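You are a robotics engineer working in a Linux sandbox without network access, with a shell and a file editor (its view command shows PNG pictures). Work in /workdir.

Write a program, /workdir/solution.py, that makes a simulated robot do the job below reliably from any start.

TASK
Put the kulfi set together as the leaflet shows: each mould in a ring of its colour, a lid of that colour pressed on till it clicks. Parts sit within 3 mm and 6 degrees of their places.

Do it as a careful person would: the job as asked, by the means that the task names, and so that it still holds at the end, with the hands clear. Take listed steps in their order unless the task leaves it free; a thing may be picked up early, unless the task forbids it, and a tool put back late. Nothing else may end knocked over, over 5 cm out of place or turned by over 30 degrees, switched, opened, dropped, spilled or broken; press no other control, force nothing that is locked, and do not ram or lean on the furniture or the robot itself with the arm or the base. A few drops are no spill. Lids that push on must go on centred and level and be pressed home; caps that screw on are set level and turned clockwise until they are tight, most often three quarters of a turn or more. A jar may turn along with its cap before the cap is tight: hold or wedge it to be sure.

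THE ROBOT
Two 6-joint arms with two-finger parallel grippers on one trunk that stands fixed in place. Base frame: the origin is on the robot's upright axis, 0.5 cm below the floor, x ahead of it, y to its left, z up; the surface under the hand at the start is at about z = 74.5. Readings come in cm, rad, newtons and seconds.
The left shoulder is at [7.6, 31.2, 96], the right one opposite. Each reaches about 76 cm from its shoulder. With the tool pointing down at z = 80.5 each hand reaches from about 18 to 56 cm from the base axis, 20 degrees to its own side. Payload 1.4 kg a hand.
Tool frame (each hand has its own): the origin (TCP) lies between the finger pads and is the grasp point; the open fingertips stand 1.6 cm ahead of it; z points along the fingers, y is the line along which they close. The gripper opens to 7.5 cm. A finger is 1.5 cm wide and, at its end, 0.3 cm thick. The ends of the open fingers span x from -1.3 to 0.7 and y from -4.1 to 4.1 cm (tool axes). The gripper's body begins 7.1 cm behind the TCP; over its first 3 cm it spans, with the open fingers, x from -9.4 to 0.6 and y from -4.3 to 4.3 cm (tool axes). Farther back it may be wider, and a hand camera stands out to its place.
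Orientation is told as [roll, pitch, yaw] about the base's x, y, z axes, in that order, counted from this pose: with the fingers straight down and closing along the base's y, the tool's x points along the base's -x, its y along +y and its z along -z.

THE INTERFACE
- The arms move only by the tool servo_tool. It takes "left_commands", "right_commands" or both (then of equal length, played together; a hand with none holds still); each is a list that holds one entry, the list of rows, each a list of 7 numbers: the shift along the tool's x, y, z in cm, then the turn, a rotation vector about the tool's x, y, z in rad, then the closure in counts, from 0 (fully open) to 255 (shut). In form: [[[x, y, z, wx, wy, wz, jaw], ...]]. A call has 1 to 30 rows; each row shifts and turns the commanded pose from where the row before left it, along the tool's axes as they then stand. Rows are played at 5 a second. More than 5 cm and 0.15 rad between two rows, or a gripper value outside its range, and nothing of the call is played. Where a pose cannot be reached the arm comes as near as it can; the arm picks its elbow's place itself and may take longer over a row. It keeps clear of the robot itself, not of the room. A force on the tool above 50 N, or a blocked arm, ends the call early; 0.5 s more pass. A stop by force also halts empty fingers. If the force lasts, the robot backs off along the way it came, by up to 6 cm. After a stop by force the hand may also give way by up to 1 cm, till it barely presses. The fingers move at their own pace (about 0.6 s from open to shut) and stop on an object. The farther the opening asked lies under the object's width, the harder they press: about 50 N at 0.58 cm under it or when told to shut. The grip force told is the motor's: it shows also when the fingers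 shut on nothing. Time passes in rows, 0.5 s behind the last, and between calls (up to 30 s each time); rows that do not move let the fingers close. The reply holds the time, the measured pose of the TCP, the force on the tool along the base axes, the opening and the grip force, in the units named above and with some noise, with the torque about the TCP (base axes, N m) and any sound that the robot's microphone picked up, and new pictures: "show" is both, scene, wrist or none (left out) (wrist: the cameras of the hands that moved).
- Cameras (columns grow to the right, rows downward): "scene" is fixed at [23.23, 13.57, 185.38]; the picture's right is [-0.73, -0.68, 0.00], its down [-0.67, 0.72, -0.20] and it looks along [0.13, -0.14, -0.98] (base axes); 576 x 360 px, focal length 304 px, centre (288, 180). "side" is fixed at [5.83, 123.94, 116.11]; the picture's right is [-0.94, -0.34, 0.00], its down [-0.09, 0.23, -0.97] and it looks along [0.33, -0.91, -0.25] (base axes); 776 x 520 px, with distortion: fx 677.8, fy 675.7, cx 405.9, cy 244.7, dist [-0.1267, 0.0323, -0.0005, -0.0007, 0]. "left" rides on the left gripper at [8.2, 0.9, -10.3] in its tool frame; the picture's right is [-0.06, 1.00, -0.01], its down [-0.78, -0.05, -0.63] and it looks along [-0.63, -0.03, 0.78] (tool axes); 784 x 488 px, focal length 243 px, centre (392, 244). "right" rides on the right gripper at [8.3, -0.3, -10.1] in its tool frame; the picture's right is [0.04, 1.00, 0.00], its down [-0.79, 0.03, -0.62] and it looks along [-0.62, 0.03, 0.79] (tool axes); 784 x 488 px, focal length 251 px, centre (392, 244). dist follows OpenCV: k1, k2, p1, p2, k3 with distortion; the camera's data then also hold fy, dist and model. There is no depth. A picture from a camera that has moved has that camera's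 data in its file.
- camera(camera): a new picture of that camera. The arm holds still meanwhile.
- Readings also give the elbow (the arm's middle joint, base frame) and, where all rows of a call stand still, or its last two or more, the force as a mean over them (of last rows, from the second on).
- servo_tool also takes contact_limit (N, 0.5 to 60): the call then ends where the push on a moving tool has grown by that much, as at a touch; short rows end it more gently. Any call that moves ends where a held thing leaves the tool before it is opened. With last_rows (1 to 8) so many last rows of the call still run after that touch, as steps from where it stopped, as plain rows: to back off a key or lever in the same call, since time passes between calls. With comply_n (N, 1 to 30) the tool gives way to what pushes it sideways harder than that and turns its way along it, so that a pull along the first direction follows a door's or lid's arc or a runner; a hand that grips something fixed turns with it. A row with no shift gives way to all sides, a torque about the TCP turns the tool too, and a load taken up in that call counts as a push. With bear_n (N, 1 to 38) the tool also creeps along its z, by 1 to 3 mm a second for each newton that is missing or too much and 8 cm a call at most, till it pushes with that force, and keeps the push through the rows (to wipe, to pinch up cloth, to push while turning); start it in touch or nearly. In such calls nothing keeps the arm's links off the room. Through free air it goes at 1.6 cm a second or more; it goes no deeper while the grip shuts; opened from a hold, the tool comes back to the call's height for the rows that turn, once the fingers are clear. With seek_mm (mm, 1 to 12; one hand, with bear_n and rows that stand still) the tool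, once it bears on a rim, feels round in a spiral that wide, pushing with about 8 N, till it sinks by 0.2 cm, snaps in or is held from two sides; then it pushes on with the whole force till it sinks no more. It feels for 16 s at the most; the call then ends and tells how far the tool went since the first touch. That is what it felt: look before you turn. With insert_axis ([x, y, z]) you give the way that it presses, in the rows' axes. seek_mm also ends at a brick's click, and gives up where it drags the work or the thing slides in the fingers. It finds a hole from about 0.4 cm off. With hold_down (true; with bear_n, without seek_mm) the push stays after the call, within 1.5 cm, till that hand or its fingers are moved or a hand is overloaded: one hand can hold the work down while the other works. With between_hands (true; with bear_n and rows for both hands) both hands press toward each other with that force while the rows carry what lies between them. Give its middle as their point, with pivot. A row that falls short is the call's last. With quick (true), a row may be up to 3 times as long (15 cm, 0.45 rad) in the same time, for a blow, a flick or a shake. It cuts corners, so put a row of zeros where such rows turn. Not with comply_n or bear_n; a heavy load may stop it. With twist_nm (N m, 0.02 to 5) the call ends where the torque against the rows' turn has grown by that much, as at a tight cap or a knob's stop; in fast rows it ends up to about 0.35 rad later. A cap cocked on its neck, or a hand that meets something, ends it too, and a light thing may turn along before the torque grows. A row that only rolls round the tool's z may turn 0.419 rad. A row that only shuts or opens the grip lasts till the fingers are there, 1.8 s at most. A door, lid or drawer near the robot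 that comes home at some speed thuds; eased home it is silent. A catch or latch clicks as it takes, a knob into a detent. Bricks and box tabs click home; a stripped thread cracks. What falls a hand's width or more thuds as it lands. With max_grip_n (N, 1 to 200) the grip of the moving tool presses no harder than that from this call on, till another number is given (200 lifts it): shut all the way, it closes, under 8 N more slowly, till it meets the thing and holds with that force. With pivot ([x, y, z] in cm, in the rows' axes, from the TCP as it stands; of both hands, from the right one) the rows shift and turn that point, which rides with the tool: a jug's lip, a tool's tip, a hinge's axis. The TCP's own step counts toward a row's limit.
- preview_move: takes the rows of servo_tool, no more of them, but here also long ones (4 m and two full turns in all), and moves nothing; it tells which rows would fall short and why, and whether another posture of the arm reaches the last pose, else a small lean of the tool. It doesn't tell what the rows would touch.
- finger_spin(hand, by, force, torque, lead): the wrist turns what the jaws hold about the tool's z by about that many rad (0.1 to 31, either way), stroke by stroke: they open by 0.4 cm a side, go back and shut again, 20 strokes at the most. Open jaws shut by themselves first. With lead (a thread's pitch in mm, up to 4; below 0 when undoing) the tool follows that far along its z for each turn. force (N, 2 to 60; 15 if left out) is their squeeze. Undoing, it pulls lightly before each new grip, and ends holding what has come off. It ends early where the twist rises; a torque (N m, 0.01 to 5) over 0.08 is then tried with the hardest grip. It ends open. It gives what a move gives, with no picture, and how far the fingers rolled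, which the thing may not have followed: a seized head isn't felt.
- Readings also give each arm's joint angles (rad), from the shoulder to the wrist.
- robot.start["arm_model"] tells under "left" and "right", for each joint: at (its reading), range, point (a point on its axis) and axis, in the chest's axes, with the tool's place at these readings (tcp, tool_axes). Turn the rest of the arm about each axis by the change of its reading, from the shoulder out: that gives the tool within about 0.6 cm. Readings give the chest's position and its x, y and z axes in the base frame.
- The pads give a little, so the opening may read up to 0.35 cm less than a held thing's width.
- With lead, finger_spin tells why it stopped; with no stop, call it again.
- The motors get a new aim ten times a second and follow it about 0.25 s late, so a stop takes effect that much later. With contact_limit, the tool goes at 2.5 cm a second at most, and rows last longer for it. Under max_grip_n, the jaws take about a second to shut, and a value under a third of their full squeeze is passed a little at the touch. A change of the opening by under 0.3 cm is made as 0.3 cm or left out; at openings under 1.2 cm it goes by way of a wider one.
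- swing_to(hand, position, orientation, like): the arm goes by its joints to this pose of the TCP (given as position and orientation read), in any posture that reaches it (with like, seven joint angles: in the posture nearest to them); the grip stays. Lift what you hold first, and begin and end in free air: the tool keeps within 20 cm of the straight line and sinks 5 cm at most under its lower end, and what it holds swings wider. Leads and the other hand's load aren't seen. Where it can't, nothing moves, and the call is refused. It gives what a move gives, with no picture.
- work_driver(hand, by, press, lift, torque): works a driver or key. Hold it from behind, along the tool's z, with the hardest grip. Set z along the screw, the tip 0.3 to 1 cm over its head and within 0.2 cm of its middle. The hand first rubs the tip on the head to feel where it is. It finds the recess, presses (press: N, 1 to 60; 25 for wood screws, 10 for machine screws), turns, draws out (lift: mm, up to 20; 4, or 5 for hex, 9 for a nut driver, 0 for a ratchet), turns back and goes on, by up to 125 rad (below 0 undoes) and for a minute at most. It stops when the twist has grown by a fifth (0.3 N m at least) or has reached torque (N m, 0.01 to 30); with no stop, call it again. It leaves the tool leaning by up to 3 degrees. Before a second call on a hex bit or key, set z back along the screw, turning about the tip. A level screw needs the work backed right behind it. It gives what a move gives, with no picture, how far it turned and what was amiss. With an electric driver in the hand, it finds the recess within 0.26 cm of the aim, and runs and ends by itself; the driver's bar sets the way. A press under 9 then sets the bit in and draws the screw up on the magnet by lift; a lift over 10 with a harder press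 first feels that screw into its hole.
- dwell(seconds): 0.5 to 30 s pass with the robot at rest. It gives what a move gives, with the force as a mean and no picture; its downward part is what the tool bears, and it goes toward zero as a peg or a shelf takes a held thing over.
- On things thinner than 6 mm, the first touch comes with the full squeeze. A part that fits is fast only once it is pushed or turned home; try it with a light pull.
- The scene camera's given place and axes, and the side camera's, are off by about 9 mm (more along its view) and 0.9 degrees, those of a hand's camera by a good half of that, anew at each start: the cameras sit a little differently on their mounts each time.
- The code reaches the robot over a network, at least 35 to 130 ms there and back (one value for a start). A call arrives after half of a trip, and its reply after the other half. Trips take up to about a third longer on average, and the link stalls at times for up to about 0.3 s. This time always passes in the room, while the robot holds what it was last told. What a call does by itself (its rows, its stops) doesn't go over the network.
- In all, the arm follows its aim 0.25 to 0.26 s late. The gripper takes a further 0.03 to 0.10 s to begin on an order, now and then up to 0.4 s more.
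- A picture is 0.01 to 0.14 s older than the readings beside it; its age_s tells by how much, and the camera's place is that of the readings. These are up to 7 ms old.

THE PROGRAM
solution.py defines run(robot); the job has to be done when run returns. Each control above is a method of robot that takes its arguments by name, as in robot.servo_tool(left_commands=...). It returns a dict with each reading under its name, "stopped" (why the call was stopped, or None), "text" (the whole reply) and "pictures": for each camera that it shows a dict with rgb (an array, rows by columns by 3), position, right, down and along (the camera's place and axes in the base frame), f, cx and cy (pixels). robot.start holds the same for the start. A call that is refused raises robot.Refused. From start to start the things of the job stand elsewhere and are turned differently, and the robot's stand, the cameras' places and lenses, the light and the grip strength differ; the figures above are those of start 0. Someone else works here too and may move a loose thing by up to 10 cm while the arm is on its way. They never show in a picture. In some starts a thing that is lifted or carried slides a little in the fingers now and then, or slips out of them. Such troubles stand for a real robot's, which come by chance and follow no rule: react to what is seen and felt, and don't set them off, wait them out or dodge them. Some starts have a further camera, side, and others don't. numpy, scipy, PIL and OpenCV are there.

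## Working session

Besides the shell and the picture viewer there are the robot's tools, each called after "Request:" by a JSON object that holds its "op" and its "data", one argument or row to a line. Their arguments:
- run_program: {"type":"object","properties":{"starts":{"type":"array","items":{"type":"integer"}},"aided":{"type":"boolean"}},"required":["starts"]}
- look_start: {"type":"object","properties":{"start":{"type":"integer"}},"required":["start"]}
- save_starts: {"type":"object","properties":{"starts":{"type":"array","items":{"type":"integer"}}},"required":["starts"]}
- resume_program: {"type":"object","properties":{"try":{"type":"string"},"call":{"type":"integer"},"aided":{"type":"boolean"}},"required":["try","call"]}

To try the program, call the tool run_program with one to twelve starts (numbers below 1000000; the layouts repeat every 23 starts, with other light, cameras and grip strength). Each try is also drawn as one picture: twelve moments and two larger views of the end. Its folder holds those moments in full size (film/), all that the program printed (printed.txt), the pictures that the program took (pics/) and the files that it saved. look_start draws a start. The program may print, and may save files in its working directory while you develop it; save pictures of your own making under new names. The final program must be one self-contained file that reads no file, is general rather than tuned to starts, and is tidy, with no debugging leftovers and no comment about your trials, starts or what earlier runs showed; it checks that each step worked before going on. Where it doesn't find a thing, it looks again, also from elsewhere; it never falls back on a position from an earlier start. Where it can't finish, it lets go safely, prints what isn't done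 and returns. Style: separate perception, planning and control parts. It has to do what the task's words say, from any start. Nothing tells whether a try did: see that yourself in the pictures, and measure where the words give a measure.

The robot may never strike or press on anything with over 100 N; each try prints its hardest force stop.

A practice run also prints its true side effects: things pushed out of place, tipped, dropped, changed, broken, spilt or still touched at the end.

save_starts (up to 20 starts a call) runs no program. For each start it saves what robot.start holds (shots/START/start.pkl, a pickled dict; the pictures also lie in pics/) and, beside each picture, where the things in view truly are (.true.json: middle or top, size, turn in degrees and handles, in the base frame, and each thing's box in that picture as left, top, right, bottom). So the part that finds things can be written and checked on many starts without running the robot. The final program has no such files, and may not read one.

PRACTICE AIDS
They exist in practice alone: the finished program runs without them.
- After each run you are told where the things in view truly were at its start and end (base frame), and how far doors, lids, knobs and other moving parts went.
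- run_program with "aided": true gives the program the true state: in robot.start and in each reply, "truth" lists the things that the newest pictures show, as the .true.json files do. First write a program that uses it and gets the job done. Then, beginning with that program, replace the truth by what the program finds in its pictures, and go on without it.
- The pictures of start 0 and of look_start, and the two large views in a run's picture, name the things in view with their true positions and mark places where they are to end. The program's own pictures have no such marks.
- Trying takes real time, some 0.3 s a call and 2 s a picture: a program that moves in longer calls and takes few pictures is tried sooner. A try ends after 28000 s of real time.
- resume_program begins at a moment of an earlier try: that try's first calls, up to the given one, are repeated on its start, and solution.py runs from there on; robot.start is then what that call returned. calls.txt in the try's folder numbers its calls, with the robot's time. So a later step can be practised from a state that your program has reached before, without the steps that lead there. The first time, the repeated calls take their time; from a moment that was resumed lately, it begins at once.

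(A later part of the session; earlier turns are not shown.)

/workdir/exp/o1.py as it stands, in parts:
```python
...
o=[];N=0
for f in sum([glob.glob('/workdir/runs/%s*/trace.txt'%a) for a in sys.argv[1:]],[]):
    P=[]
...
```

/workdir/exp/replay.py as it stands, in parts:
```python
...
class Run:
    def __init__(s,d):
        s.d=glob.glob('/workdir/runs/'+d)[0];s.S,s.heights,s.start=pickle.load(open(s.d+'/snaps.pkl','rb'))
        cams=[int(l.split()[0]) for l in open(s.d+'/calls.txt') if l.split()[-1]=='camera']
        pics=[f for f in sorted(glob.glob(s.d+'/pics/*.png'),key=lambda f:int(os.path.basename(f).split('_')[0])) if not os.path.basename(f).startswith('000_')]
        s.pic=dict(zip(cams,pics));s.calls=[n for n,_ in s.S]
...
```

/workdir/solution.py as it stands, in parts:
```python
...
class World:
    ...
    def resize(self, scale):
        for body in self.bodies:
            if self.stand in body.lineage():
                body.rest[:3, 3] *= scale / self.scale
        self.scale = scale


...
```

```bash
cd /workdir && sed -n 381,700p src/c_see.py
```

```text
    def ring_map(colour, ring=None):
        stack = [(r, z + (b.place - ring.place)[2]) for b in world.bodies if ring in b.lineage()
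                 for r, z in world.profiles(b)[0]] or PROFILES["ring"][0]
        top = "mould" if ring and world.load_of(ring) else "ring"
        scores = score_map(world, shots, masks, (top, colour), np.array(stack))
        return (np.maximum(scores, 0) + ndimage.maximum_filter(scores, 3)) / 2

    if rings:
        layouts, scales = [[(r.colour, ring_map(r.colour, r)) for r in rings]], [world.scale]
    else:
        maps = [(colour, ring_map(colour)) for colour in COLOURS]
        layouts = [[column for column in order for _ in range(PARTS_PER_COLOUR)]
                   for order in itertools.permutations(maps)]
        scales = [0.93, 1.0, 1.07]
    near_rings = ndimage.maximum_filter(np.max([m for _, m in layouts[0]], axis=0), 17) > 0.2
    cells = np.argwhere(near_rings)
    if not len(cells):
        return False
    best = (0,)
    yaws = bearing(world.stand.frame[:, 0]) if rings else -90 * DEG
    for layout, scale, yaw in itertools.product(layouts, scales, yaws + np.arange(-90, 90, 4) * DEG):
        offsets = np.array(RING_PLACES) @ turn(UP * yaw)[:2, :2].T * scale / SEARCH_STEP
        scores = np.mean([sample(scores, (cells + offset)[:, ::-1])
                          for (_, scores), offset in zip(layout, offsets)], axis=0)
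        if scores.max() > best[0]:
            best = (scores.max(), layout, scale, yaw, SEARCH_GRID[tuple(cells[scores.argmax()])])
    if best[0] < (0.25 if rings else 0.42):
        return False
    _, layout, world.scale, yaw, place = best
    world.stand.hang(world.table, pose(turn(UP * yaw), [*place, world.level]))
    if not rings:
        world.bodies += [Body("ring", colour, pose(position=[*spot * world.scale, 0]), world.stand)
                         for (colour, _), spot in zip(layout, RING_PLACES)]
    return True


def resting_candidates(world, shots, masks, kind, colour, toppled):
    """Parts that may stand, or also lie, on the table."""
    profile, attitudes = np.array(PROFILES[kind][0]) * world.scale, [(0, 0)]
    if toppled:
        attitudes += [(0, np.pi)] + [(angle * DEG, LYING_LEAN[kind]) for angle in range(0, 360, 15)]
    for heading, lean in attitudes:
        rest = world.resting_pose(kind, heading, lean)
        scores = score_map(world, shots, masks, (kind, colour), profile, rest)
        for cell in SEARCH_GRID[(scores > 0.3) & (scores == ndimage.maximum_filter(scores, 7))]:
            from_stand = apply(inverse(world.stand.frame), [*cell, 0])[:2]
            if np.any(abs(from_stand) > STAND_HALF * world.scale):
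                yield Body(kind, colour, shifted(rest, [*cell, 0]), world.table)


def perched_candidates(world, shots, masks, kind, colour):
    """Parts that may lie anyhow on or against something, where most shots show their colour."""
    cells = grid_over(WORK_AREA, 1.0).reshape(-1, 2)
    points = np.concatenate([np.column_stack([cells, np.full(len(cells), z)]) for z in range(1, 13)])
    shown, due = 0, 1.5
    for shot, mask in zip(shots, masks):
        pixels = shot.project(points + UP * world.level)
        shown = shown + sample(shot.likeness[kind, colour] * mask, pixels)
        due = due + sample(mask, pixels)
    middle = np.median(points[np.argsort(shown / due)[-9:]], axis=0)
    for heading, lean in [(0, 0)] + [(angle, 70) for angle in range(0, 360, 60)]:
        part = Body(kind, colour, world.resting_pose(kind, heading * DEG, lean * DEG), world.table)
        part.rest[:3, 3] = middle - part.rest[:3, 2] * part.middle
        search_near(world, shots, masks, part.loosen([1.2] * 3 + [0.4, 0.4, 0], part.middle), 1).settle()
        if lean_of(part.rest) < 100 * DEG:
            yield part


def find_parts(world, shots, toppled=False, perched=False):
    """Add the missing parts that the shots show, clearest first, and return them."""
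    def unexplained():
        masks = [shot.clear.copy() for shot in shots]
        for shot, mask in zip(shots, masks):
            blot_bodies(world, shot, mask, margin=0)
        return masks

    def score(body):
        frame = body.frame
        return shape_scores(shots, masks, body.sort, world.profiles(body)[0],
                            frame[None, :3, 3], frame[:3, 2])[0] - 0.04 * body.stray

    def has_room(body):
        return all(np.linalg.norm(other.centre - body.centre) > 3.5 for other in world.loose())

    masks, candidates, found = unexplained(), [], []
    for kind, colour in world.missing():
        if perched:
            candidates += perched_candidates(world, shots, masks, kind, colour)
        else:
            candidates += resting_candidates(world, shots, masks, kind, colour, toppled)
    while True:
        wanted = world.missing()
        candidates = [c for c in candidates if c.sort in wanted and has_room(c)]
        scores = [score(candidate) for candidate in candidates]
        if not candidates or max(scores) < 0.42:
            return found
        found.append(candidates[int(np.argmax(scores))])
        world.bodies.append(found[-1])
        masks = unexplained()


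def calibrate(world, overhead, sidelong):
    """Find the set, and with it its size, the table's height and the errors of arms and cameras.

    The shots join the fit one by one, each only once it is seen to agree with those before it.
    """
    shots = [overhead, *sidelong]
    fitted = next(([shot] for shot in shots if find_stand(world, [shot])), None)
    if not fitted:
        return False
    nodes = [overhead.carrier.loosen([0.6, 0.6, 1.2] + [0.8 * DEG] * 3),
             world.table.loosen([0, 0, 1, 0, 0, 0]), world.stand.loosen([6, 6, 0, 0, 0, 0.3])]
    for shot in sidelong:
        nodes += shot.carrier.loosen([0.08] * 3 + [0.25 * DEG] * 3).lineage()

    def fit(*reaches):
        adjust(world, fitted, nodes, reaches, scale_doubt=0.05)

    for doubt in np.array([3, 5, 3, 2]) * DEG:
        fit(3, 2, 2)
        for shot in [shot for shot in shots if shot not in fitted]:
            if align(world, shot, [0.7] * 3 + [doubt] * 3, rounds=5) > 0.6:
                fitted.append(shot)
                fit(6, 4, 3)
            else:
                shot.carrier.slack[:] = 0
        if len(fitted) > len(shots) / 2:
            nodes += [part.loosen_on_table(2) for part in find_parts(world, fitted)]
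            fit(5, 4, 3, 2, 2)
        fitted = [shot for shot in fitted if confirmed(sum(evidence(world, [shot]).values()))]
        if len(fitted) == len(shots) and not world.missing():
            break
    for node in (world.table, world.stand, *world.bodies):
        node.settle()
    return len(fitted) > 0.7 * len(shots) and confirmed(evidence(world, fitted)[world.stand])


CAMERA_DOUBTS = [0.3] * 3 + [0.7 * DEG] * 3


def refresh(world, overhead, sidelong):
    """Find again what has been moved or lost. Tells whether everything is accounted for."""
    shots, many_views = [overhead, *sidelong], len(sidelong) > 1

    def fit():
        things = [world.stand.loosen([1, 1, 0, 0, 0, 0.1])]
        things += [part.loosen_on_table(1.0) for part in world.loose()]
        adjust(world, shots, things + [shot.carrier.loosen(CAMERA_DOUBTS) for shot in sidelong],
               (6, 5, 4, 3, 2, 2))
        for node in things:
            node.settle()
        return [evidence(world, [shot]) for shot in shots]

    def is_there(node, views, share=0.55):
        counts = [view[node] for view in views]
        return (sum(counts)[1] < 10 or confirmed(sum(counts), share)
                or sum(confirmed(count, 0.85) for count in counts) > 2)

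    def weed():
        views = fit()
        for part in world.loose():
            if lean_of(part.rest) < 8 * DEG and part.rest[2, 3] < 0.4:
                part.rest = pose(position=part.rest[:3, 3] * [1, 1, 0])
            unlikely = part.stray or world.clutter.clearance(part.centre[None])[0] < 0
            if not is_there(part, views) or unlikely and not many_views:
                world.forget(part)

    if not is_there(world.stand, fit(), 0.62):
        find_stand(world, shots)
    weed()
    if find_parts(world, shots, toppled=True):
        weed()
    if many_views and find_parts(world, shots, perched=True):
        weed()
    return is_there(world.stand, fit()) and not world.missing()


def held_pose(tool, part):
    """Where a part lies once the pads have centred it, with its y along the tool's."""
    local = inverse(tool) @ part
    axis = unit(local[:3, 2] * [1, 0, 1])
    return tool @ pose(np.column_stack([np.cross([0, 1, 0], axis), [0, 1, 0], axis]),
                       local[:3, 3] * [1, 0, 1])


def track(world, shot, target, unsure=None, slide=1.0):
    """Correct the poses of the hand, its load and what it sees by one picture from the hand.

    Seated parts are taken to sit as they should, but for the unsure one. Slide scales how far
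    the load is expected to lie from where it was last seen.
    """
    load = world.load_of(shot.carrier)
    vital = [node for node in (target and world.root(target), load, unsure) if node]

    def fit(spread, lost=()):
        nodes = [shot.carrier.loosen(CAMERA_DOUBTS), world.stand.loosen([0.3, 0.3, 0, 0, 0, DEG])]
        for body in world.bodies:
            if body is load:
                nodes.append(body.loosen_in_hand(1.0 if body in lost else slide))
            elif body.seated:
                nodes.append(body.loosen_in_seat((3 if body is unsure else 0.7) * DEG))
            elif body.parent is world.table:
                nodes.append(body.loosen_on_table(0.4 if body is target else 0.2))
        align(world, shot, [spread] * 3 + [0.7 * DEG] * 3)
        adjust(world, [shot], nodes, (round(20 * spread), 7, 5, 4))
        for body in {load, unsure} & set(lost):
            refit(world, shot, body)
        adjust(world, [shot], nodes, (3, 2, 2))
        return evidence(world, [shot])

    counts = fit(0.35)
    lost = [node for node in vital if not confirmed(counts[node], 0.75)]
    if lost:
        wider = fit(1.0, lost)
        gain = sum(merit(wider[node]) - merit(counts[node]) for node in vital)
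        counts = wider if gain > 0.1 else fit(0.35)
    for node in vital:
        if confirmed(counts[node]) and node is not unsure:
            node.settle()
    return counts


def check_seat(world, shot, part):
    """Fit a seated part freely and note whether it sits askew. Returns the evidence for it."""
    count = track(world, shot, part, unsure=part)[part]
    proper = part.parent.frame @ world.seat(part.kind)
    off = inverse(proper) @ part.frame
    amiss = lean_of(off) > 5 * DEG or off[2, 3] > 0.45
    part.askew = amiss and confirmed(count, 0.7) and not part.clicked
    part.hang(part.parent, part.frame if part.askew else proper)
    return count


class Clutter:
    """The room taken by other things: what the cameras could not see the bare table through."""

    AREA = np.array([[0.0, -80.0], [100.0, 80.0]])
    LAYER, LOW, TALLEST = 2, 10, 28
    TRUNK = (17.5, 47.0, 90.0)

    def __init__(self, world, overhead, sidelong):
        cells = grid_over(self.AREA, 1.0)
        layers = np.arange(self.LAYER, self.TALLEST + 1, self.LAYER)
        points = np.stack([np.dstack([cells, np.full(cells.shape[:2], world.level + height)])
                           for height in layers], axis=2)
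        free, seen = [], []
        for shot in (overhead, *sidelong):
            unknown = np.ones_like(shot.clear)
            blot_bodies(world, shot, unknown, margin=5)
            shot.blot(unknown, world.stand_corners(), margin=6)
            bare, pixels = self.bare_table(world, shot, unknown), shot.project(points)
            telling = shot.clear if shot is overhead else shot.clear * unknown
            free.append(sample(bare * telling, pixels))
            seen.append(sample(telling, pixels))
        empty = (sum(free) > 0.55 * sum(seen)) | (free[0] > 0.5) & (sum(free) > 0.3 * sum(seen))
        rooted = self.LAYER * (np.cumsum(empty, axis=2) < 2).sum(2) * (empty[..., :3].sum(2) < 2)
        low = (layers * (~empty & (free[0] < 0.5)))[..., layers <= self.LOW].max(2)
        self.heights = np.maximum(rooted, low).astype(float)
        from_stand = abs(apply(inverse(world.stand.frame), points[:, :, 0])[..., :2])
        self.heights[(from_stand < STAND_HALF * world.scale + 2).all(2)] = 0
        for body in world.loose():
            self.heights[np.linalg.norm(cells - body.place[:2], axis=2) < 4] = 0
        front, side, top = self.TRUNK
        self.heights[(cells[..., 0] < front + 6) & (abs(cells[..., 1]) < side - 8)] = 0
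        self.heights = ndimage.grey_opening(self.heights, size=3)
        self.heights[(cells[..., 0] < front) & (abs(cells[..., 1]) < side)] = top - world.level
        taken = np.arange(45) < self.heights[..., None]
        self.distance = ndimage.distance_transform_edt(~taken) - ndimage.distance_transform_edt(taken)
        self.origin = np.array([*self.AREA[0], world.level])

    @staticmethod
    def bare_table(world, shot, unknown):
        """The pixels that show smooth stretches of the table top, plain or with a pale stain."""
        soft = cv2.GaussianBlur(shot.rgb, (0, 0), 1.0)
        shade = np.log(soft + 0.02)
        front = grid_over(np.array([[26.0, -45.0], [70.0, 50.0]]), 1.5).reshape(-1, 2)
        pixels = shot.project(np.column_stack([front, np.full(len(front), world.level)]))
        shades = sample(shade, pixels)[sample(shot.clear * unknown, pixels) > 0.99]
        shades = shades[np.ptp(shades, axis=1) < 0.25]
        if len(shades) < 50:
            return np.zeros_like(shot.clear)
        shades = shades[shades.mean(1) < np.percentile(shades.mean(1), 25) + 0.4]
        shade -= np.median(shades, axis=0)
        grey = shade.mean(2)
        smooth = abs(grey - cv2.GaussianBlur(grey, (0, 0), 2)) < 0.04
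        smooth &= ndimage.gaussian_gradient_magnitude(grey, 1.0) < 0.022
        plain = (np.ptp(shade, axis=2) < 0.14) & (grey > -0.36) & (grey < 0.22)
        hue, saturation, _ = cv2.split(cv2.cvtColor(soft, cv2.COLOR_RGB2HSV))
        stained = (abs(hue - 44) < 12) & (saturation < 0.52) & (grey > 0.1) & (saturation > 0.3 * grey)
        bare = (plain & (smooth | ndimage.binary_dilation(stained, iterations=5))) | stained
        labels, count = ndimage.label(ndimage.binary_opening(bare | (unknown == 0), iterations=3))
        sizes = np.bincount(labels.ravel())
        typical = np.bincount(labels[(abs(grey) < 0.15) | stained], minlength=count + 1)
        return ((labels > 0) & ((sizes > 1500) & (typical > 0.3 * sizes))[labels]).astype(np.float32)

    def clearance(self, points):
        return ndimage.map_coordinates(self.distance, np.moveaxis(points - self.origin, -1, 0),
                                       order=1, mode="nearest")
```

Request:
{"op": "run_program", "data": {
  "starts": [1000,1001,1002,1003,1004,1005,1006,1007,1008,1009,1010,1011],
  "aided": false
}}

```text
start 1000: the program ran to its end; ended at 780 s after 593 calls; force stops 0; side effects: none; picture: runs/029_start1000/film.png
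truly, at the start (base frame, cm): kulfi stand middle [50.4, 10.1, 76.3], turned -101.0 degrees; kulfi mould middle [62.6, 33.7, 78.3], turned 84.0 degrees; kulfi mould middle [45.6, -20.5, 78.3], turned 63.0 degrees; kulfi mould middle [53.0, -20.6, 78.3], turned 41.0 degrees; kulfi mould middle [62.0, 13.0, 78.3], turned 70.0 degrees; kulfi mould middle [59.5, 22.9, 78.3], turned 84.0 degrees; kulfi mould middle [57.6, -11.5, 78.3], turned 79.0 degrees; mould lid middle [55.2, -35.7, 75.4], turned 113.0 degrees; mould lid middle [46.6, -7.0, 75.4], turned 53.0 degrees; mould lid middle [68.0, 43.1, 75.4], turned 100.0 degrees; mould lid middle [47.7, -34.5, 75.4], turned 94.0 degrees; mould lid middle [49.5, 39.0, 75.4], turned 102.0 degrees; mould lid middle [43.1, 34.1, 75.4], turned 99.0 degrees; steel tumbler middle [39.6, 60.3, 78.8], turned -133.0 degrees
truly, at the end (base frame, cm): kulfi stand middle [50.4, 10.1, 76.3], turned -101.0 degrees; kulfi mould middle [55.1, 16.1, 79.0], turned 66.0 degrees; kulfi mould middle [48.4, 17.4, 79.0], turned 85.0 degrees; kulfi mould middle [53.8, 9.4, 79.0], turned 70.0 degrees; kulfi mould middle [47.2, 10.8, 79.0], turned 142.0 degrees; kulfi mould middle [52.6, 2.8, 79.0], turned 8.0 degrees; kulfi mould middle [45.9, 4.1, 79.0], turned 100.0 degrees; mould lid middle [48.4, 17.4, 83.8], turned 168.0 degrees; mould lid middle [55.1, 16.1, 83.8], turned 80.0 degrees; mould lid middle [53.8, 9.4, 83.8], turned 65.0 degrees; mould lid middle [47.2, 10.8, 83.8], turned 145.0 degrees; mould lid middle [52.6, 2.8, 83.8], turned 60.0 degrees; mould lid middle [45.9, 4.1, 83.8], turned 59.0 degrees; steel tumbler middle [39.6, 60.3, 78.8], turned -133.0 degrees

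start 1001: the program ran to its end; ended at 718 s after 593 calls; force stops 0; side effects: none; picture: runs/029_start1001/film.png
truly, at the start (base frame, cm): kulfi stand middle [52.8, 2.2, 75.9], turned -95.0 degrees; kulfi mould middle [60.7, 30.8, 78.1], turned 124.0 degrees; kulfi mould middle [62.4, 22.9, 78.1], turned 110.0 degrees; kulfi mould middle [40.9, -24.8, 78.1], turned 88.0 degrees; kulfi mould middle [40.7, 22.6, 78.1], turned 88.0 degrees; kulfi mould middle [67.2, -22.0, 78.1], turned 60.0 degrees; kulfi mould middle [55.4, -19.4, 78.1], turned 90.0 degrees; mould lid middle [57.2, 38.5, 75.0], turned 110.0 degrees; mould lid middle [50.2, 25.7, 75.0], turned 93.0 degrees; mould lid middle [38.7, 42.3, 75.0], turned 105.0 degrees; mould lid middle [47.3, -17.2, 75.0], turned 82.0 degrees; mould lid middle [59.4, -39.4, 75.0], turned 84.0 degrees; mould lid middle [45.6, -32.7, 75.0], turned 56.0 degrees
truly, at the end (base frame, cm): kulfi stand middle [52.9, 2.2, 75.9], turned -95.0 degrees; kulfi mould middle [57.1, 9.1, 78.9], turned 126.0 degrees; kulfi mould middle [49.9, 9.7, 78.9], turned 117.0 degrees; kulfi mould middle [49.3, 2.5, 78.9], turned 115.0 degrees; kulfi mould middle [56.6, 1.9, 78.9], turned 97.0 degrees; kulfi mould middle [48.7, -4.8, 78.9], turned 75.0 degrees; kulfi mould middle [56.0, -5.3, 78.9], turned 102.0 degrees; mould lid middle [57.1, 9.1, 84.1], turned 91.0 degrees; mould lid middle [49.9, 9.7, 84.1], turned 74.0 degrees; mould lid middle [56.6, 1.9, 84.1], turned 67.0 degrees; mould lid middle [49.3, 2.5, 84.1], turned 101.0 degrees; mould lid middle [56.0, -5.3, 84.1], turned 109.0 degrees; mould lid middle [48.7, -4.8, 84.1], turned 91.0 degrees

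start 1002: the program ran to its end; ended at 751 s after 620 calls; force stops 0; side effects: none; picture: runs/029_start1002/film.png
truly, at the start (base frame, cm): kulfi stand middle [47.9, 0.7, 75.8], turned -86.0 degrees; kulfi mould middle [54.4, -19.6, 77.8], turned 92.0 degrees; kulfi mould middle [37.9, -22.2, 77.8], turned 81.0 degrees; kulfi mould middle [60.3, 27.9, 77.8], turned 99.0 degrees; kulfi mould middle [58.0, 15.5, 77.8], turned 66.0 degrees; kulfi mould middle [45.7, 21.8, 77.8], turned 109.0 degrees; kulfi mould middle [45.9, -22.4, 77.8], turned 59.0 degrees; mould lid middle [64.3, 41.4, 75.0], turned 144.0 degrees; mould lid middle [53.7, 40.6, 75.0], turned 84.0 degrees; mould lid middle [48.5, -15.5, 75.0], turned 56.0 degrees; mould lid middle [46.2, 29.7, 75.0], turned 52.0 degrees; mould lid middle [66.2, -33.9, 75.0], turned 93.0 degrees; mould lid middle [49.1, -28.6, 75.0], turned 116.0 degrees; steel tumbler middle [39.7, 53.1, 78.4], turned -17.0 degrees
truly, at the end (base frame, cm): kulfi stand middle [47.9, 0.7, 75.8], turned -86.0 degrees; kulfi mould middle [44.2, 7.0, 78.5], turned 125.0 degrees; kulfi mould middle [50.8, 7.5, 78.5], turned 111.0 degrees; kulfi mould middle [51.2, 1.0, 78.5], turned 30.0 degrees; kulfi mould middle [44.7, 0.5, 78.5], turned 19.0 degrees; kulfi mould middle [45.2, -6.0, 78.5], turned 79.0 degrees; kulfi mould middle [51.7, -5.6, 78.5], turned 116.0 degrees; mould lid middle [44.2, 7.0, 83.2], turned 103.0 degrees; mould lid middle [50.8, 7.5, 83.2], turned 46.0 degrees; mould lid middle [44.7, 0.5, 83.2], turned 75.0 degrees; mould lid middle [51.2, 1.0, 83.2], turned 27.0 degrees; mould lid middle [45.2, -6.0, 83.2], turned 129.0 degrees; mould lid middle [51.7, -5.6, 83.2],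 turned 131.0 degrees; steel tumbler middle [39.7, 53.1, 78.4], turned -17.0 degrees
Looking again, as the pink lid is not where it was.

start 1003: the program ran to its end; ended at 807 s after 662 calls; force stops 0; side effects: none; picture: runs/029_start1003/film.png
truly, at the start (base frame, cm): kulfi stand middle [55.5, 13.0, 76.9], turned -90.0 degrees; kulfi mould middle [64.2, 37.2, 79.0], turned 91.0 degrees; kulfi mould middle [50.9, 27.4, 79.0], turned 78.0 degrees; kulfi mould middle [58.5, -4.5, 79.0], turned 109.0 degrees; kulfi mould middle [44.1, -13.7, 79.0], turned 77.0 degrees; kulfi mould middle [57.4, -11.7, 79.0], turned 100.0 degrees; kulfi mould middle [42.1, 21.4, 79.0], turned 80.0 degrees; mould lid middle [65.6, -28.0, 76.1], turned 123.0 degrees; mould lid middle [40.4, 44.2, 76.1], turned 97.0 degrees; mould lid middle [55.8, 34.9, 76.1], turned 54.0 degrees; mould lid middle [46.2, 36.7, 76.1], turned 95.0 degrees; mould lid middle [38.0, -30.3, 76.1], turned 92.0 degrees; mould lid middle [42.5, -2.0, 76.1], turned 137.0 degrees; mill case middle [28.4, 61.6, 81.9], turned -88.0 degrees; water bottle middle [61.0, -45.1, 88.1], turned -31.0 degrees; pepper mill middle [57.1, 53.6, 83.8], turned 175.0 degrees
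truly, at the end (base frame, cm): kulfi stand middle [55.5, 13.0, 76.9], turned -90.0 degrees; kulfi mould middle [52.3, 19.7, 79.7], turned 72.0 degrees; kulfi mould middle [58.9, 19.6, 79.7], turned 94.0 degrees; kulfi mould middle [52.3, 13.0, 79.7], turned 101.0 degrees; kulfi mould middle [59.0, 13.0, 79.7], turned 134.0 degrees; kulfi mould middle [52.3, 6.3, 79.7], turned 131.0 degrees; kulfi mould middle [58.9, 6.3, 79.7], turned 98.0 degrees; mould lid middle [52.3, 19.7, 84.4], turned -152.0 degrees; mould lid middle [58.9, 19.6, 84.4], turned 49.0 degrees; mould lid middle [59.0, 13.0, 84.4], turned 55.0 degrees; mould lid middle [52.3, 13.0, 84.4], turned 65.0 degrees; mould lid middle [52.3, 6.3, 84.4], turned 130.0 degrees; mould lid middle [58.9, 6.3, 84.4], turned 154.0 degrees; mill case middle [28.4, 61.6, 81.9], turned -88.0 degrees

start 1004: the program ran to its end; ended at 915 s after 732 calls; force stops 0; side effects: none; picture: runs/029_start1004/film.png
truly, at the start (base frame, cm): kulfi stand middle [51.0, 9.0, 75.7], turned -119.0 degrees; kulfi mould middle [60.2, -12.5, 77.8], turned 64.0 degrees; kulfi mould middle [68.3, 33.5, 77.8], turned 86.0 degrees; kulfi mould middle [47.1, -18.1, 77.8], turned 87.0 degrees; kulfi mould middle [58.7, 28.8, 77.8], turned 85.0 degrees; kulfi mould middle [48.1, 29.3, 77.8], turned 82.0 degrees; kulfi mould middle [36.4, -15.4, 77.8], turned 102.0 degrees; mould lid middle [57.6, -20.4, 74.9], turned 109.0 degrees; mould lid middle [40.3, -30.3, 74.9], turned 84.0 degrees; mould lid middle [35.8, 37.0, 74.9], turned 101.0 degrees; mould lid middle [58.6, 48.9, 74.9], turned 81.0 degrees; mould lid middle [46.0, -10.4, 74.9], turned 68.0 degrees; mould lid middle [58.3, 38.8, 74.9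], turned 61.0 degrees; canister middle [29.1, -50.5, 81.8], turned -129.0 degrees; steel tumbler middle [45.8, 43.8, 78.2], turned 8.0 degrees; dark green bottle middle [64.4, -33.2, 86.1], turned -48.0 degrees
truly, at the end (base frame, cm): kulfi stand middle [51.0, 9.0, 75.7], turned -119.0 degrees; kulfi mould middle [51.4, 16.6, 78.5], turned 106.0 degrees; kulfi mould middle [57.3, 13.3, 78.5], turned 66.0 degrees; kulfi mould middle [48.1, 10.6, 78.5], turned 89.0 degrees; kulfi mould middle [54.1, 7.3, 78.5], turned 101.0 degrees; kulfi mould middle [44.9, 4.7, 78.5], turned 10.0 degrees; kulfi mould middle [50.8, 1.4, 78.5], turned 112.0 degrees; mould lid middle [57.3, 13.3, 83.4], turned 171.0 degrees; mould lid middle [51.4, 16.6, 83.4], turned 164.0 degrees; mould lid middle [54.1, 7.3, 83.4], turned 61.0 degrees; mould lid middle [48.1, 10.6, 83.4], turned 61.0 degrees; mould lid middle [44.9, 4.7, 83.4], turned 83.0 degrees; mould lid middle [50.8, 1.4, 83.4], turned 7.0 degrees; canister middle [29.1, -50.5, 81.8], turned -129.0 degrees
Looking again, as the green lid is not where it was.

start 1005: the program ran to its end; ended at 951 s after 762 calls; force stops 0; side effects: none; picture: runs/029_start1005/film.png
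truly, at the start (base frame, cm): kulfi stand middle [51.6, 12.4, 75.9], turned -94.0 degrees; kulfi mould middle [55.0, -23.4, 77.9], turned 90.0 degrees; kulfi mould middle [66.8, -7.3, 77.9], turned 65.0 degrees; kulfi mould middle [42.9, -20.5, 77.9], turned 79.0 degrees; kulfi mould middle [38.5, 26.3, 77.9], turned 134.0 degrees; kulfi mould middle [59.3, 34.8, 77.9], turned 51.0 degrees; kulfi mould middle [48.5, 27.1, 77.9], turned 111.0 degrees; mould lid middle [52.8, 33.8, 75.0], turned 99.0 degrees; mould lid middle [55.7, 50.0, 75.0], turned 70.0 degrees; mould lid middle [66.4, -26.5, 75.0], turned 123.0 degrees; mould lid middle [37.0, -0.9, 75.0], turned 107.0 degrees; mould lid middle [43.4, 46.8, 75.0], turned 93.0 degrees; mould lid middle [47.4, -29.8, 75.0], turned 127.0 degrees; canister middle [38.9, -47.8, 82.0], turned 66.0 degrees; mill case middle [21.3, 61.0, 80.8], turned 37.0 degrees; kitchen roll middle [59.3, -47.1, 85.2], turned 132.0 degrees
truly, at the end (base frame, cm): kulfi stand middle [51.6, 12.5, 75.9], turned -94.0 degrees; kulfi mould middle [55.4, 18.8, 78.5], turned 143.0 degrees; kulfi mould middle [48.8, 19.2, 78.5], turned 92.0 degrees; kulfi mould middle [48.4, 12.7, 78.5], turned 111.0 degrees; kulfi mould middle [55.0, 12.3, 78.5], turned 82.0 degrees; kulfi mould middle [48.0, 6.1, 78.5], turned 100.0 degrees; kulfi mould middle [54.6, 5.6, 78.5], turned 61.0 degrees; mould lid middle [55.4, 18.8, 83.3], turned 82.0 degrees; mould lid middle [48.8, 19.2, 83.3], turned 34.0 degrees; mould lid middle [48.4, 12.7, 83.3], turned 165.0 degrees; mould lid middle [55.0, 12.3, 83.3], turned 133.0 degrees; mould lid middle [54.6, 5.6, 83.3], turned 42.0 degrees; mould lid middle [48.0, 6.1, 83.3], turned 168.0 degrees;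 mill case middle [21.3, 61.0, 80.8], turned 37.0 degrees; canister middle [38.9, -47.8, 82.0], turned 66.0 degrees

start 1006: the program ran to its end; ended at 801 s after 655 calls; force stops 0; side effects: none; picture: runs/029_start1006/film.png
truly, at the start (base frame, cm): kulfi stand middle [52.9, 3.2, 76.1], turned -84.0 degrees; kulfi mould middle [63.1, 24.9, 78.1], turned 65.0 degrees; kulfi mould middle [49.8, -29.3, 78.1], turned 112.0 degrees; kulfi mould middle [57.3, -31.4, 78.1], turned 95.0 degrees; kulfi mould middle [46.4, 19.5, 78.1], turned 77.0 degrees; kulfi mould middle [55.2, 21.7, 78.1], turned 89.0 degrees; kulfi mould middle [59.3, -15.9, 78.1], turned 78.0 degrees; mould lid middle [44.0, 32.4, 75.3], turned 72.0 degrees; mould lid middle [43.5, -14.4, 75.3], turned 42.0 degrees; mould lid middle [48.2, 39.2, 75.3], turned 57.0 degrees; mould lid middle [53.7, -41.3, 75.3], turned 44.0 degrees; mould lid middle [42.8, -27.8, 75.3], turned 91.0 degrees; mould lid middle [70.3, 36.4, 75.3], turned 82.0 degrees; pepper mill middle [36.8, -44.8, 82.9], turned -42.0 degrees
truly, at the end (base frame, cm): kulfi stand middle [52.9, 3.2, 76.1], turned -84.0 degrees; kulfi mould middle [55.6, 10.1, 78.7], turned 50.0 degrees; kulfi mould middle [49.0, 9.4, 78.7], turned 155.0 degrees; kulfi mould middle [49.7, 2.9, 78.7], turned 145.0 degrees; kulfi mould middle [56.3, 3.5, 78.7], turned 38.0 degrees; kulfi mould middle [50.4, -3.7, 78.7], turned 51.0 degrees; kulfi mould middle [57.0, -3.1, 78.7], turned 106.0 degrees; mould lid middle [55.6, 10.1, 83.5], turned 47.0 degrees; mould lid middle [49.0, 9.4, 83.5], turned 62.0 degrees; mould lid middle [56.3, 3.5, 83.5], turned 16.0 degrees; mould lid middle [49.7, 2.9, 83.5], turned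 119.0 degrees; mould lid middle [57.0, -3.1, 83.5], turned 117.0 degrees; mould lid middle [50.4, -3.7, 83.5], turned 39.0 degrees; pepper mill middle [36.8, -44.8, 82.9], turned -42.0 degrees

start 1007: the program ran to its end; ended at 872 s after 711 calls; force stops 0; side effects: none; picture: runs/029_start1007/film.png
truly, at the start (base frame, cm): kulfi stand middle [53.7, 12.1, 76.1], turned -94.0 degrees; kulfi mould middle [63.6, -3.1, 78.2], turned 87.0 degrees; kulfi mould middle [57.9, -6.5, 78.2], turned 119.0 degrees; kulfi mould middle [41.7, 31.3, 78.2], turned 65.0 degrees; kulfi mould middle [50.9, 41.3, 78.2], turned 67.0 degrees; kulfi mould middle [60.1, 36.2, 78.2], turned 125.0 degrees; kulfi mould middle [38.8, -13.8, 78.2], turned 93.0 degrees; mould lid middle [52.1, 49.4, 75.2], turned 101.0 degrees; mould lid middle [63.6, -21.6, 75.2], turned 82.0 degrees; mould lid middle [52.7, -15.2, 75.2], turned 131.0 degrees; mould lid middle [37.4, -1.4, 75.2], turned 73.0 degrees; mould lid middle [44.4, 41.3, 75.2], turned 107.0 degrees; mould lid middle [44.3, 52.9, 75.2], turned 90.0 degrees; pepper mill middle [53.3, -40.8, 82.9], turned -28.0 degrees
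truly, at the end (base frame, cm): kulfi stand middle [53.7, 12.1, 76.1], turned -94.0 degrees; kulfi mould middle [50.9, 19.2, 78.9], turned 104.0 degrees; kulfi mould middle [57.8, 18.7, 78.9], turned 131.0 degrees; kulfi mould middle [50.3, 12.4, 78.9], turned 15.0 degrees; kulfi mould middle [57.2, 11.8, 78.9], turned -7.0 degrees; kulfi mould middle [49.9, 5.4, 78.9], turned 127.0 degrees; kulfi mould middle [56.6, 5.0, 78.9], turned 80.0 degrees; mould lid middle [57.8, 18.7, 83.8], turned 85.0 degrees; mould lid middle [50.9, 19.2, 83.8], turned 147.0 degrees; mould lid middle [50.3, 12.4, 83.8], turned 156.0 degrees; mould lid middle [57.2, 11.8, 83.8], turned 98.0 degrees; mould lid middle [49.9, 5.4, 83.8], turned 61.0 degrees; mould lid middle [56.6, 5.0, 83.8], turned 33.0 degrees
Looking again, as the pink lid is not where it was.

start 1008: the program ran to its end; ended at 740 s after 601 calls; force stops 0; side effects: none; picture: runs/029_start1008/film.png
truly, at the start (base frame, cm): kulfi stand middle [49.2, 11.0, 76.8], turned -43.0 degrees; kulfi mould middle [56.7, -10.8, 78.9], turned 60.0 degrees; kulfi mould middle [55.5, 35.1, 78.9], turned 61.0 degrees; kulfi mould middle [62.9, -8.4, 78.9], turned 114.0 degrees; kulfi mould middle [42.3, 31.2, 78.9], turned 122.0 degrees; kulfi mould middle [58.5, 43.0, 78.9], turned 77.0 degrees; kulfi mould middle [45.0, -13.8, 78.9], turned 110.0 degrees; mould lid middle [49.9, 52.3, 76.0], turned 115.0 degrees; mould lid middle [67.9, -21.1, 76.0], turned 106.0 degrees; mould lid middle [34.5, 47.8, 76.0], turned 89.0 degrees; mould lid middle [41.9, -24.8, 76.0], turned 94.0 degrees; mould lid middle [47.8, -7.3, 76.0], turned 111.0 degrees; mould lid middle [46.3, 41.3, 76.0], turned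 109.0 degrees; canister middle [16.2, 59.0, 82.8], turned 22.0 degrees
truly, at the end (base frame, cm): kulfi stand middle [49.2, 11.0, 76.8], turned -43.0 degrees; kulfi mould middle [41.9, 13.2, 79.6], turned 76.0 degrees; kulfi mould middle [46.6, 18.1, 79.6], turned 37.0 degrees; kulfi mould middle [47.0, 8.5, 79.6], turned 177.0 degrees; kulfi mould middle [51.6, 13.5, 79.6], turned 100.0 degrees; kulfi mould middle [56.6, 8.8, 79.6], turned 38.0 degrees; kulfi mould middle [51.9, 3.8, 79.6], turned 136.0 degrees; mould lid middle [46.6, 18.1, 84.5], turned 71.0 degrees; mould lid middle [41.9, 13.2, 84.5], turned 148.0 degrees; mould lid middle [51.6, 13.5, 84.5], turned 37.0 degrees; mould lid middle [47.0, 8.5, 84.5], turned 128.0 degrees; mould lid middle [51.9, 3.8, 84.5], turned 124.0 degrees; mould lid middle [56.6, 8.8, 84.5], turned 70.0 degrees; canister middle [16.2, 59.0, 82.8], turned 22.0 degrees

start 1009: the program ran to its end; ended at 841 s after 647 calls; force stops 0; side effects: none; picture: runs/029_start1009/film.png
truly, at the start (base frame, cm): kulfi stand middle [49.0, 4.4, 77.1], turned -45.0 degrees; kulfi mould middle [57.9, -16.2, 79.4], turned 121.0 degrees; kulfi mould middle [49.9, 25.1, 79.4], turned 87.0 degrees; kulfi mould middle [39.8, -24.1, 79.4], turned 116.0 degrees; kulfi mould middle [61.8, 24.3, 79.4], turned 70.0 degrees; kulfi mould middle [47.9, -23.3, 79.4], turned 107.0 degrees; kulfi mould middle [60.8, 30.8, 79.4], turned 116.0 degrees; mould lid middle [69.9, -21.5, 76.2], turned 114.0 degrees; mould lid middle [50.8, -13.8, 76.2], turned 86.0 degrees; mould lid middle [50.5, 32.8, 76.2], turned 103.0 degrees; mould lid middle [65.5, 41.7, 76.2], turned 116.0 degrees; mould lid middle [42.6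, 38.4, 76.2], turned 121.0 degrees; mould lid middle [39.9, -32.8, 76.2], turned 76.0 degrees; pepper mill middle [53.0, -44.3, 83.8], turned -80.0 degrees; dark green bottle middle [40.8, 59.9, 87.3], turned 81.0 degrees
truly, at the end (base frame, cm): kulfi stand middle [49.0, 4.4, 77.1], turned -45.0 degrees; kulfi mould middle [41.2, 7.1, 80.2], turned 153.0 degrees; kulfi mould middle [46.5, 12.3, 80.2], turned 67.0 degrees; kulfi mould middle [51.7, 6.9, 80.2], turned 156.0 degrees; kulfi mould middle [46.4, 1.8, 80.2], turned 120.0 degrees; kulfi mould middle [51.6, -3.4, 80.2], turned 89.0 degrees; kulfi mould middle [56.9, 1.6, 80.2], turned 88.0 degrees; mould lid middle [41.2, 7.1, 85.4], turned 153.0 degrees; mould lid middle [46.5, 12.3, 85.4], turned 113.0 degrees; mould lid middle [51.7, 6.9, 85.4], turned 72.0 degrees; mould lid middle [46.4, 1.8, 85.4], turned 69.0 degrees; mould lid middle [56.9, 1.6, 85.4], turned 77.0 degrees; mould lid middle [51.6, -3.4, 85.4], turned 126.0 degrees; dark green bottle middle [40.8, 59.9, 87.3], turned 81.0 degrees
Looking again, as the yellow lid is not where it was.

start 1010: the program ran to its end; ended at 813 s after 614 calls; force stops 0; side effects: none; picture: runs/029_start1010/film.png
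truly, at the start (base frame, cm): kulfi stand middle [45.4, 3.1, 76.0], turned -81.0 degrees; kulfi mould middle [59.4, -24.5, 78.1], turned 70.0 degrees; kulfi mould middle [57.6, 26.5, 78.1], turned 63.0 degrees; kulfi mould middle [72.5, 21.1, 78.1], turned 74.0 degrees; kulfi mould middle [42.2, 19.6, 78.1], turned 117.0 degrees; kulfi mould middle [63.3, -19.6, 78.1], turned 83.0 degrees; kulfi mould middle [51.6, -24.9, 78.1], turned 81.0 degrees; mould lid middle [42.3, 29.2, 75.2], turned 79.0 degrees; mould lid middle [43.3, -37.6, 75.2], turned 102.0 degrees; mould lid middle [59.2, -41.2, 75.2], turned 80.0 degrees; mould lid middle [51.1, -18.7, 75.2], turned 108.0 degrees; mould lid middle [69.2, 36.1, 75.2], turned 64.0 degrees; mould lid middle [47.5, 39.1, 75.2], turned 116.0 degrees; tumbler middle [34.5, -55.6, 78.4], turned 44.0 degrees
truly, at the end (base frame, cm): kulfi stand middle [45.4, 3.1, 76.0], turned -81.0 degrees; kulfi mould middle [41.0, 9.4, 78.8], turned 99.0 degrees; kulfi mould middle [47.8, 10.3, 78.8], turned 42.0 degrees; kulfi mould middle [42.0, 2.6, 78.8], turned 18.0 degrees; kulfi mould middle [48.8, 3.7, 78.8], turned 88.0 degrees; kulfi mould middle [43.1, -4.2, 78.8], turned 111.0 degrees; kulfi mould middle [49.9, -3.2, 78.8], turned 131.0 degrees; mould lid middle [47.8, 10.3, 83.7], turned 54.0 degrees; mould lid middle [41.0, 9.4, 83.7], turned 161.0 degrees; mould lid middle [42.0, 2.6, 83.7], turned 135.0 degrees; mould lid middle [48.8, 3.7, 83.7], turned 133.0 degrees; mould lid middle [43.1, -4.2, 83.7], turned 18.0 degrees; mould lid middle [49.9, -3.2, 83.7], turned 67.0 degrees; tumbler middle [34.5, -55.6, 78.4], turned 44.0 degrees

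start 1011: the program ran to its end; ended at 830 s after 646 calls; force stops 0; side effects: none; picture: runs/029_start1011/film.png
truly, at the start (base frame, cm): kulfi stand middle [51.6, 13.2, 76.5], turned -67.0 degrees; kulfi mould middle [52.5, -8.3, 78.6], turned 78.0 degrees; kulfi mould middle [56.4, -17.7, 78.6], turned 104.0 degrees; kulfi mould middle [59.2, 28.5, 78.6], turned 115.0 degrees; kulfi mould middle [65.3, 33.1, 78.6], turned 91.0 degrees; kulfi mould middle [46.6, -15.6, 78.6], turned 98.0 degrees; kulfi mould middle [46.5, 28.5, 78.6], turned 101.0 degrees; mould lid middle [42.3, -23.8, 75.7], turned 43.0 degrees; mould lid middle [34.0, 34.6, 75.7], turned 73.0 degrees; mould lid middle [67.3, -30.4, 75.7], turned 51.0 degrees; mould lid middle [43.3, -4.4, 75.7], turned 133.0 degrees; mould lid middle [54.4, 45.3, 75.7], turned 79.0 degrees; mould lid middle [35.1, 27.7, 75.7], turned 69.0 degrees; kitchen roll middle [39.4, 55.2, 85.9], turned 154.0 degrees
truly, at the end (base frame, cm): kulfi stand middle [51.6, 13.2, 76.5], turned -67.0 degrees; kulfi mould middle [52.2, 20.6, 79.2], turned 107.0 degrees; kulfi mould middle [46.0, 18.0, 79.2], turned 141.0 degrees; kulfi mould middle [54.8, 14.5, 79.2], turned 68.0 degrees; kulfi mould middle [48.6, 11.9, 79.2], turned 76.0 degrees; kulfi mould middle [57.4, 8.3, 79.2], turned 128.0 degrees; kulfi mould middle [51.2, 5.7, 79.2], turned 75.0 degrees; mould lid middle [46.0, 18.0, 84.0], turned 83.0 degrees; mould lid middle [52.2, 20.6, 84.0], turned 55.0 degrees; mould lid middle [48.6, 11.9, 84.0], turned 96.0 degrees; mould lid middle [54.8, 14.5, 84.0], turned 170.0 degrees; mould lid middle [57.4, 8.3, 84.0], turned 67.0 degrees; mould lid middle [51.2, 5.7, 84.0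], turned 46.0 degrees; kitchen roll middle [39.4, 55.2, 85.9], turned 154.0 degrees
Looking again, as the fingers missed the yellow lid.
```

```bash
cd /workdir && ls runs/029_start1000 runs/029_start1000/film; ls runs/029_start1000/pics | tail -4; python -c "
from PIL import Image
import glob
for f in sorted(glob.glob('runs/029_start1000/film/*.png'))[-4:]: print(f,Image.open(f).size)
print(Image.open('runs/029_start1000/film.png').size)"; for d in runs/029_*; do echo $d $(grep -c -i snap $d/calls.txt); done; tail -3 runs/029_start1000/calls.txt | cut -c1-300
```

```text
runs/029_start1000:
calls.txt
film
film.png
pics
printed.txt
solution.py

runs/029_start1000/film:
00_0s.png
01_36s.png
02_61s.png
03_97s.png
04_123s.png
05_181s.png
06_234s.png
07_325s.png
08_407s.png
09_577s.png
10_680s.png
11_780s.png
627_left.json
627_left.png
640_left.json
640_left.png
runs/029_start1000/film/08_407s.png (640, 400)
runs/029_start1000/film/09_577s.png (640, 400)
runs/029_start1000/film/10_680s.png (640, 400)
runs/029_start1000/film/11_780s.png (640, 400)
(1280, 1000)
runs/029_start1000 0
runs/029_start1001 0
runs/029_start1002 0
runs/029_start1003 0
runs/029_start1004 0
runs/029_start1005 0
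runs/029_start1006 0
runs/029_start1007 0
runs/029_start1008 0
runs/029_start1009 0
runs/029_start1010 0
runs/029_start1011 0
591 771.6 s camera
592 773.9 s servo_tool
593 780.3 s servo_tool
```

View /workdir/runs/029_start1011/film.png

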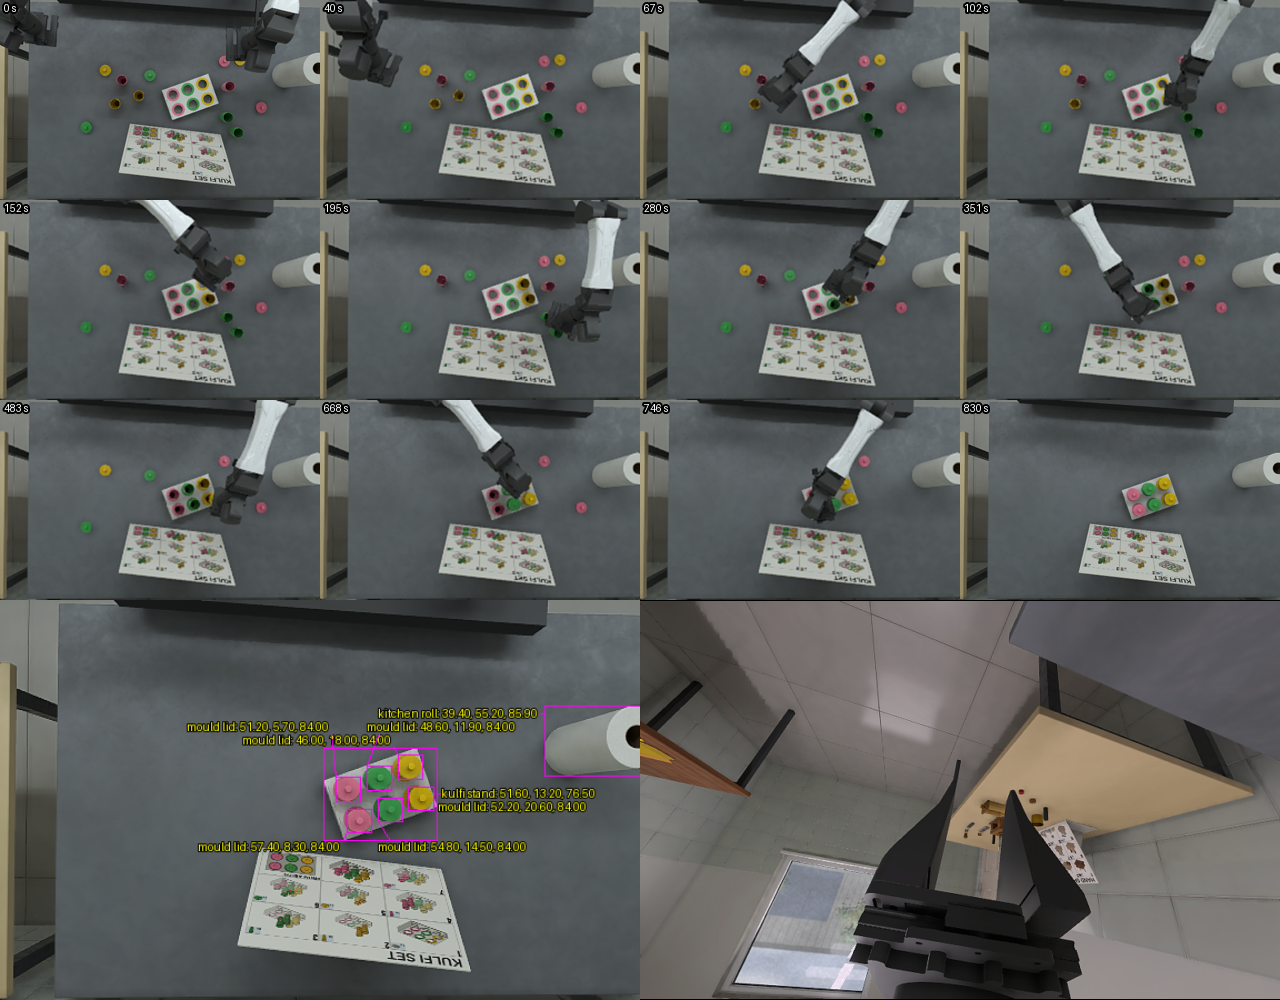

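```bash
cd /workdir && cat > exp/endview.py <<'E'
import sys,glob,cv2,numpy as np
T=[]
for d in sorted(glob.glob('/workdir/runs/%s*'%sys.argv[1])):
    f=sorted([f for f in glob.glob(d+'/pics/*.png') if 'left' in f or 'right' in f],key=lambda f:int(f.split('/')[-1].split('_')[0]))[-1]
    im=cv2.imread(f);h=cv2.cvtColor(im,cv2.COLOR_BGR2HSV)
    m=((h[...,1]>90)&(h[...,2]>60)).astype(np.float32)
    b=cv2.GaussianBlur(m,(0,0),45);y,x=np.unravel_index(b.argmax(),b.shape)
    x=int(np.clip(x,130,im.shape[1]-130));y=int(np.clip(y,115,im.shape[0]-115))
    c=cv2.resize(im[y-115:y+115,x-130:x+130][::-1,::-1],None,fx=1.5,fy=1.5,interpolation=cv2.INTER_CUBIC)
    c=np.ascontiguousarray((255*(c/255.)**.75).astype(np.uint8))
    cv2.putText(c,d.split('start')[-1],(5,20),0,.7,(255,255,255),2);T.append(c)
while len(T)%4: T.append(T[0]*0)
cv2.imwrite('/workdir/v/end.png',np.vstack([np.hstack(T[i:i+4]) for i in range(0,len(T),4)]))
E
python exp/endview.py 029; cmp solution.py runs/029_start1000/solution.py && echo same; cat runs/029_*/printed.txt
```

```text
same
Looking again, as the pink lid is not where it was.
Looking again, as the green lid is not where it was.
Looking again, as the pink lid is not where it was.
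Looking again, as the yellow lid is not where it was.
Looking again, as the fingers missed the yellow lid.
```

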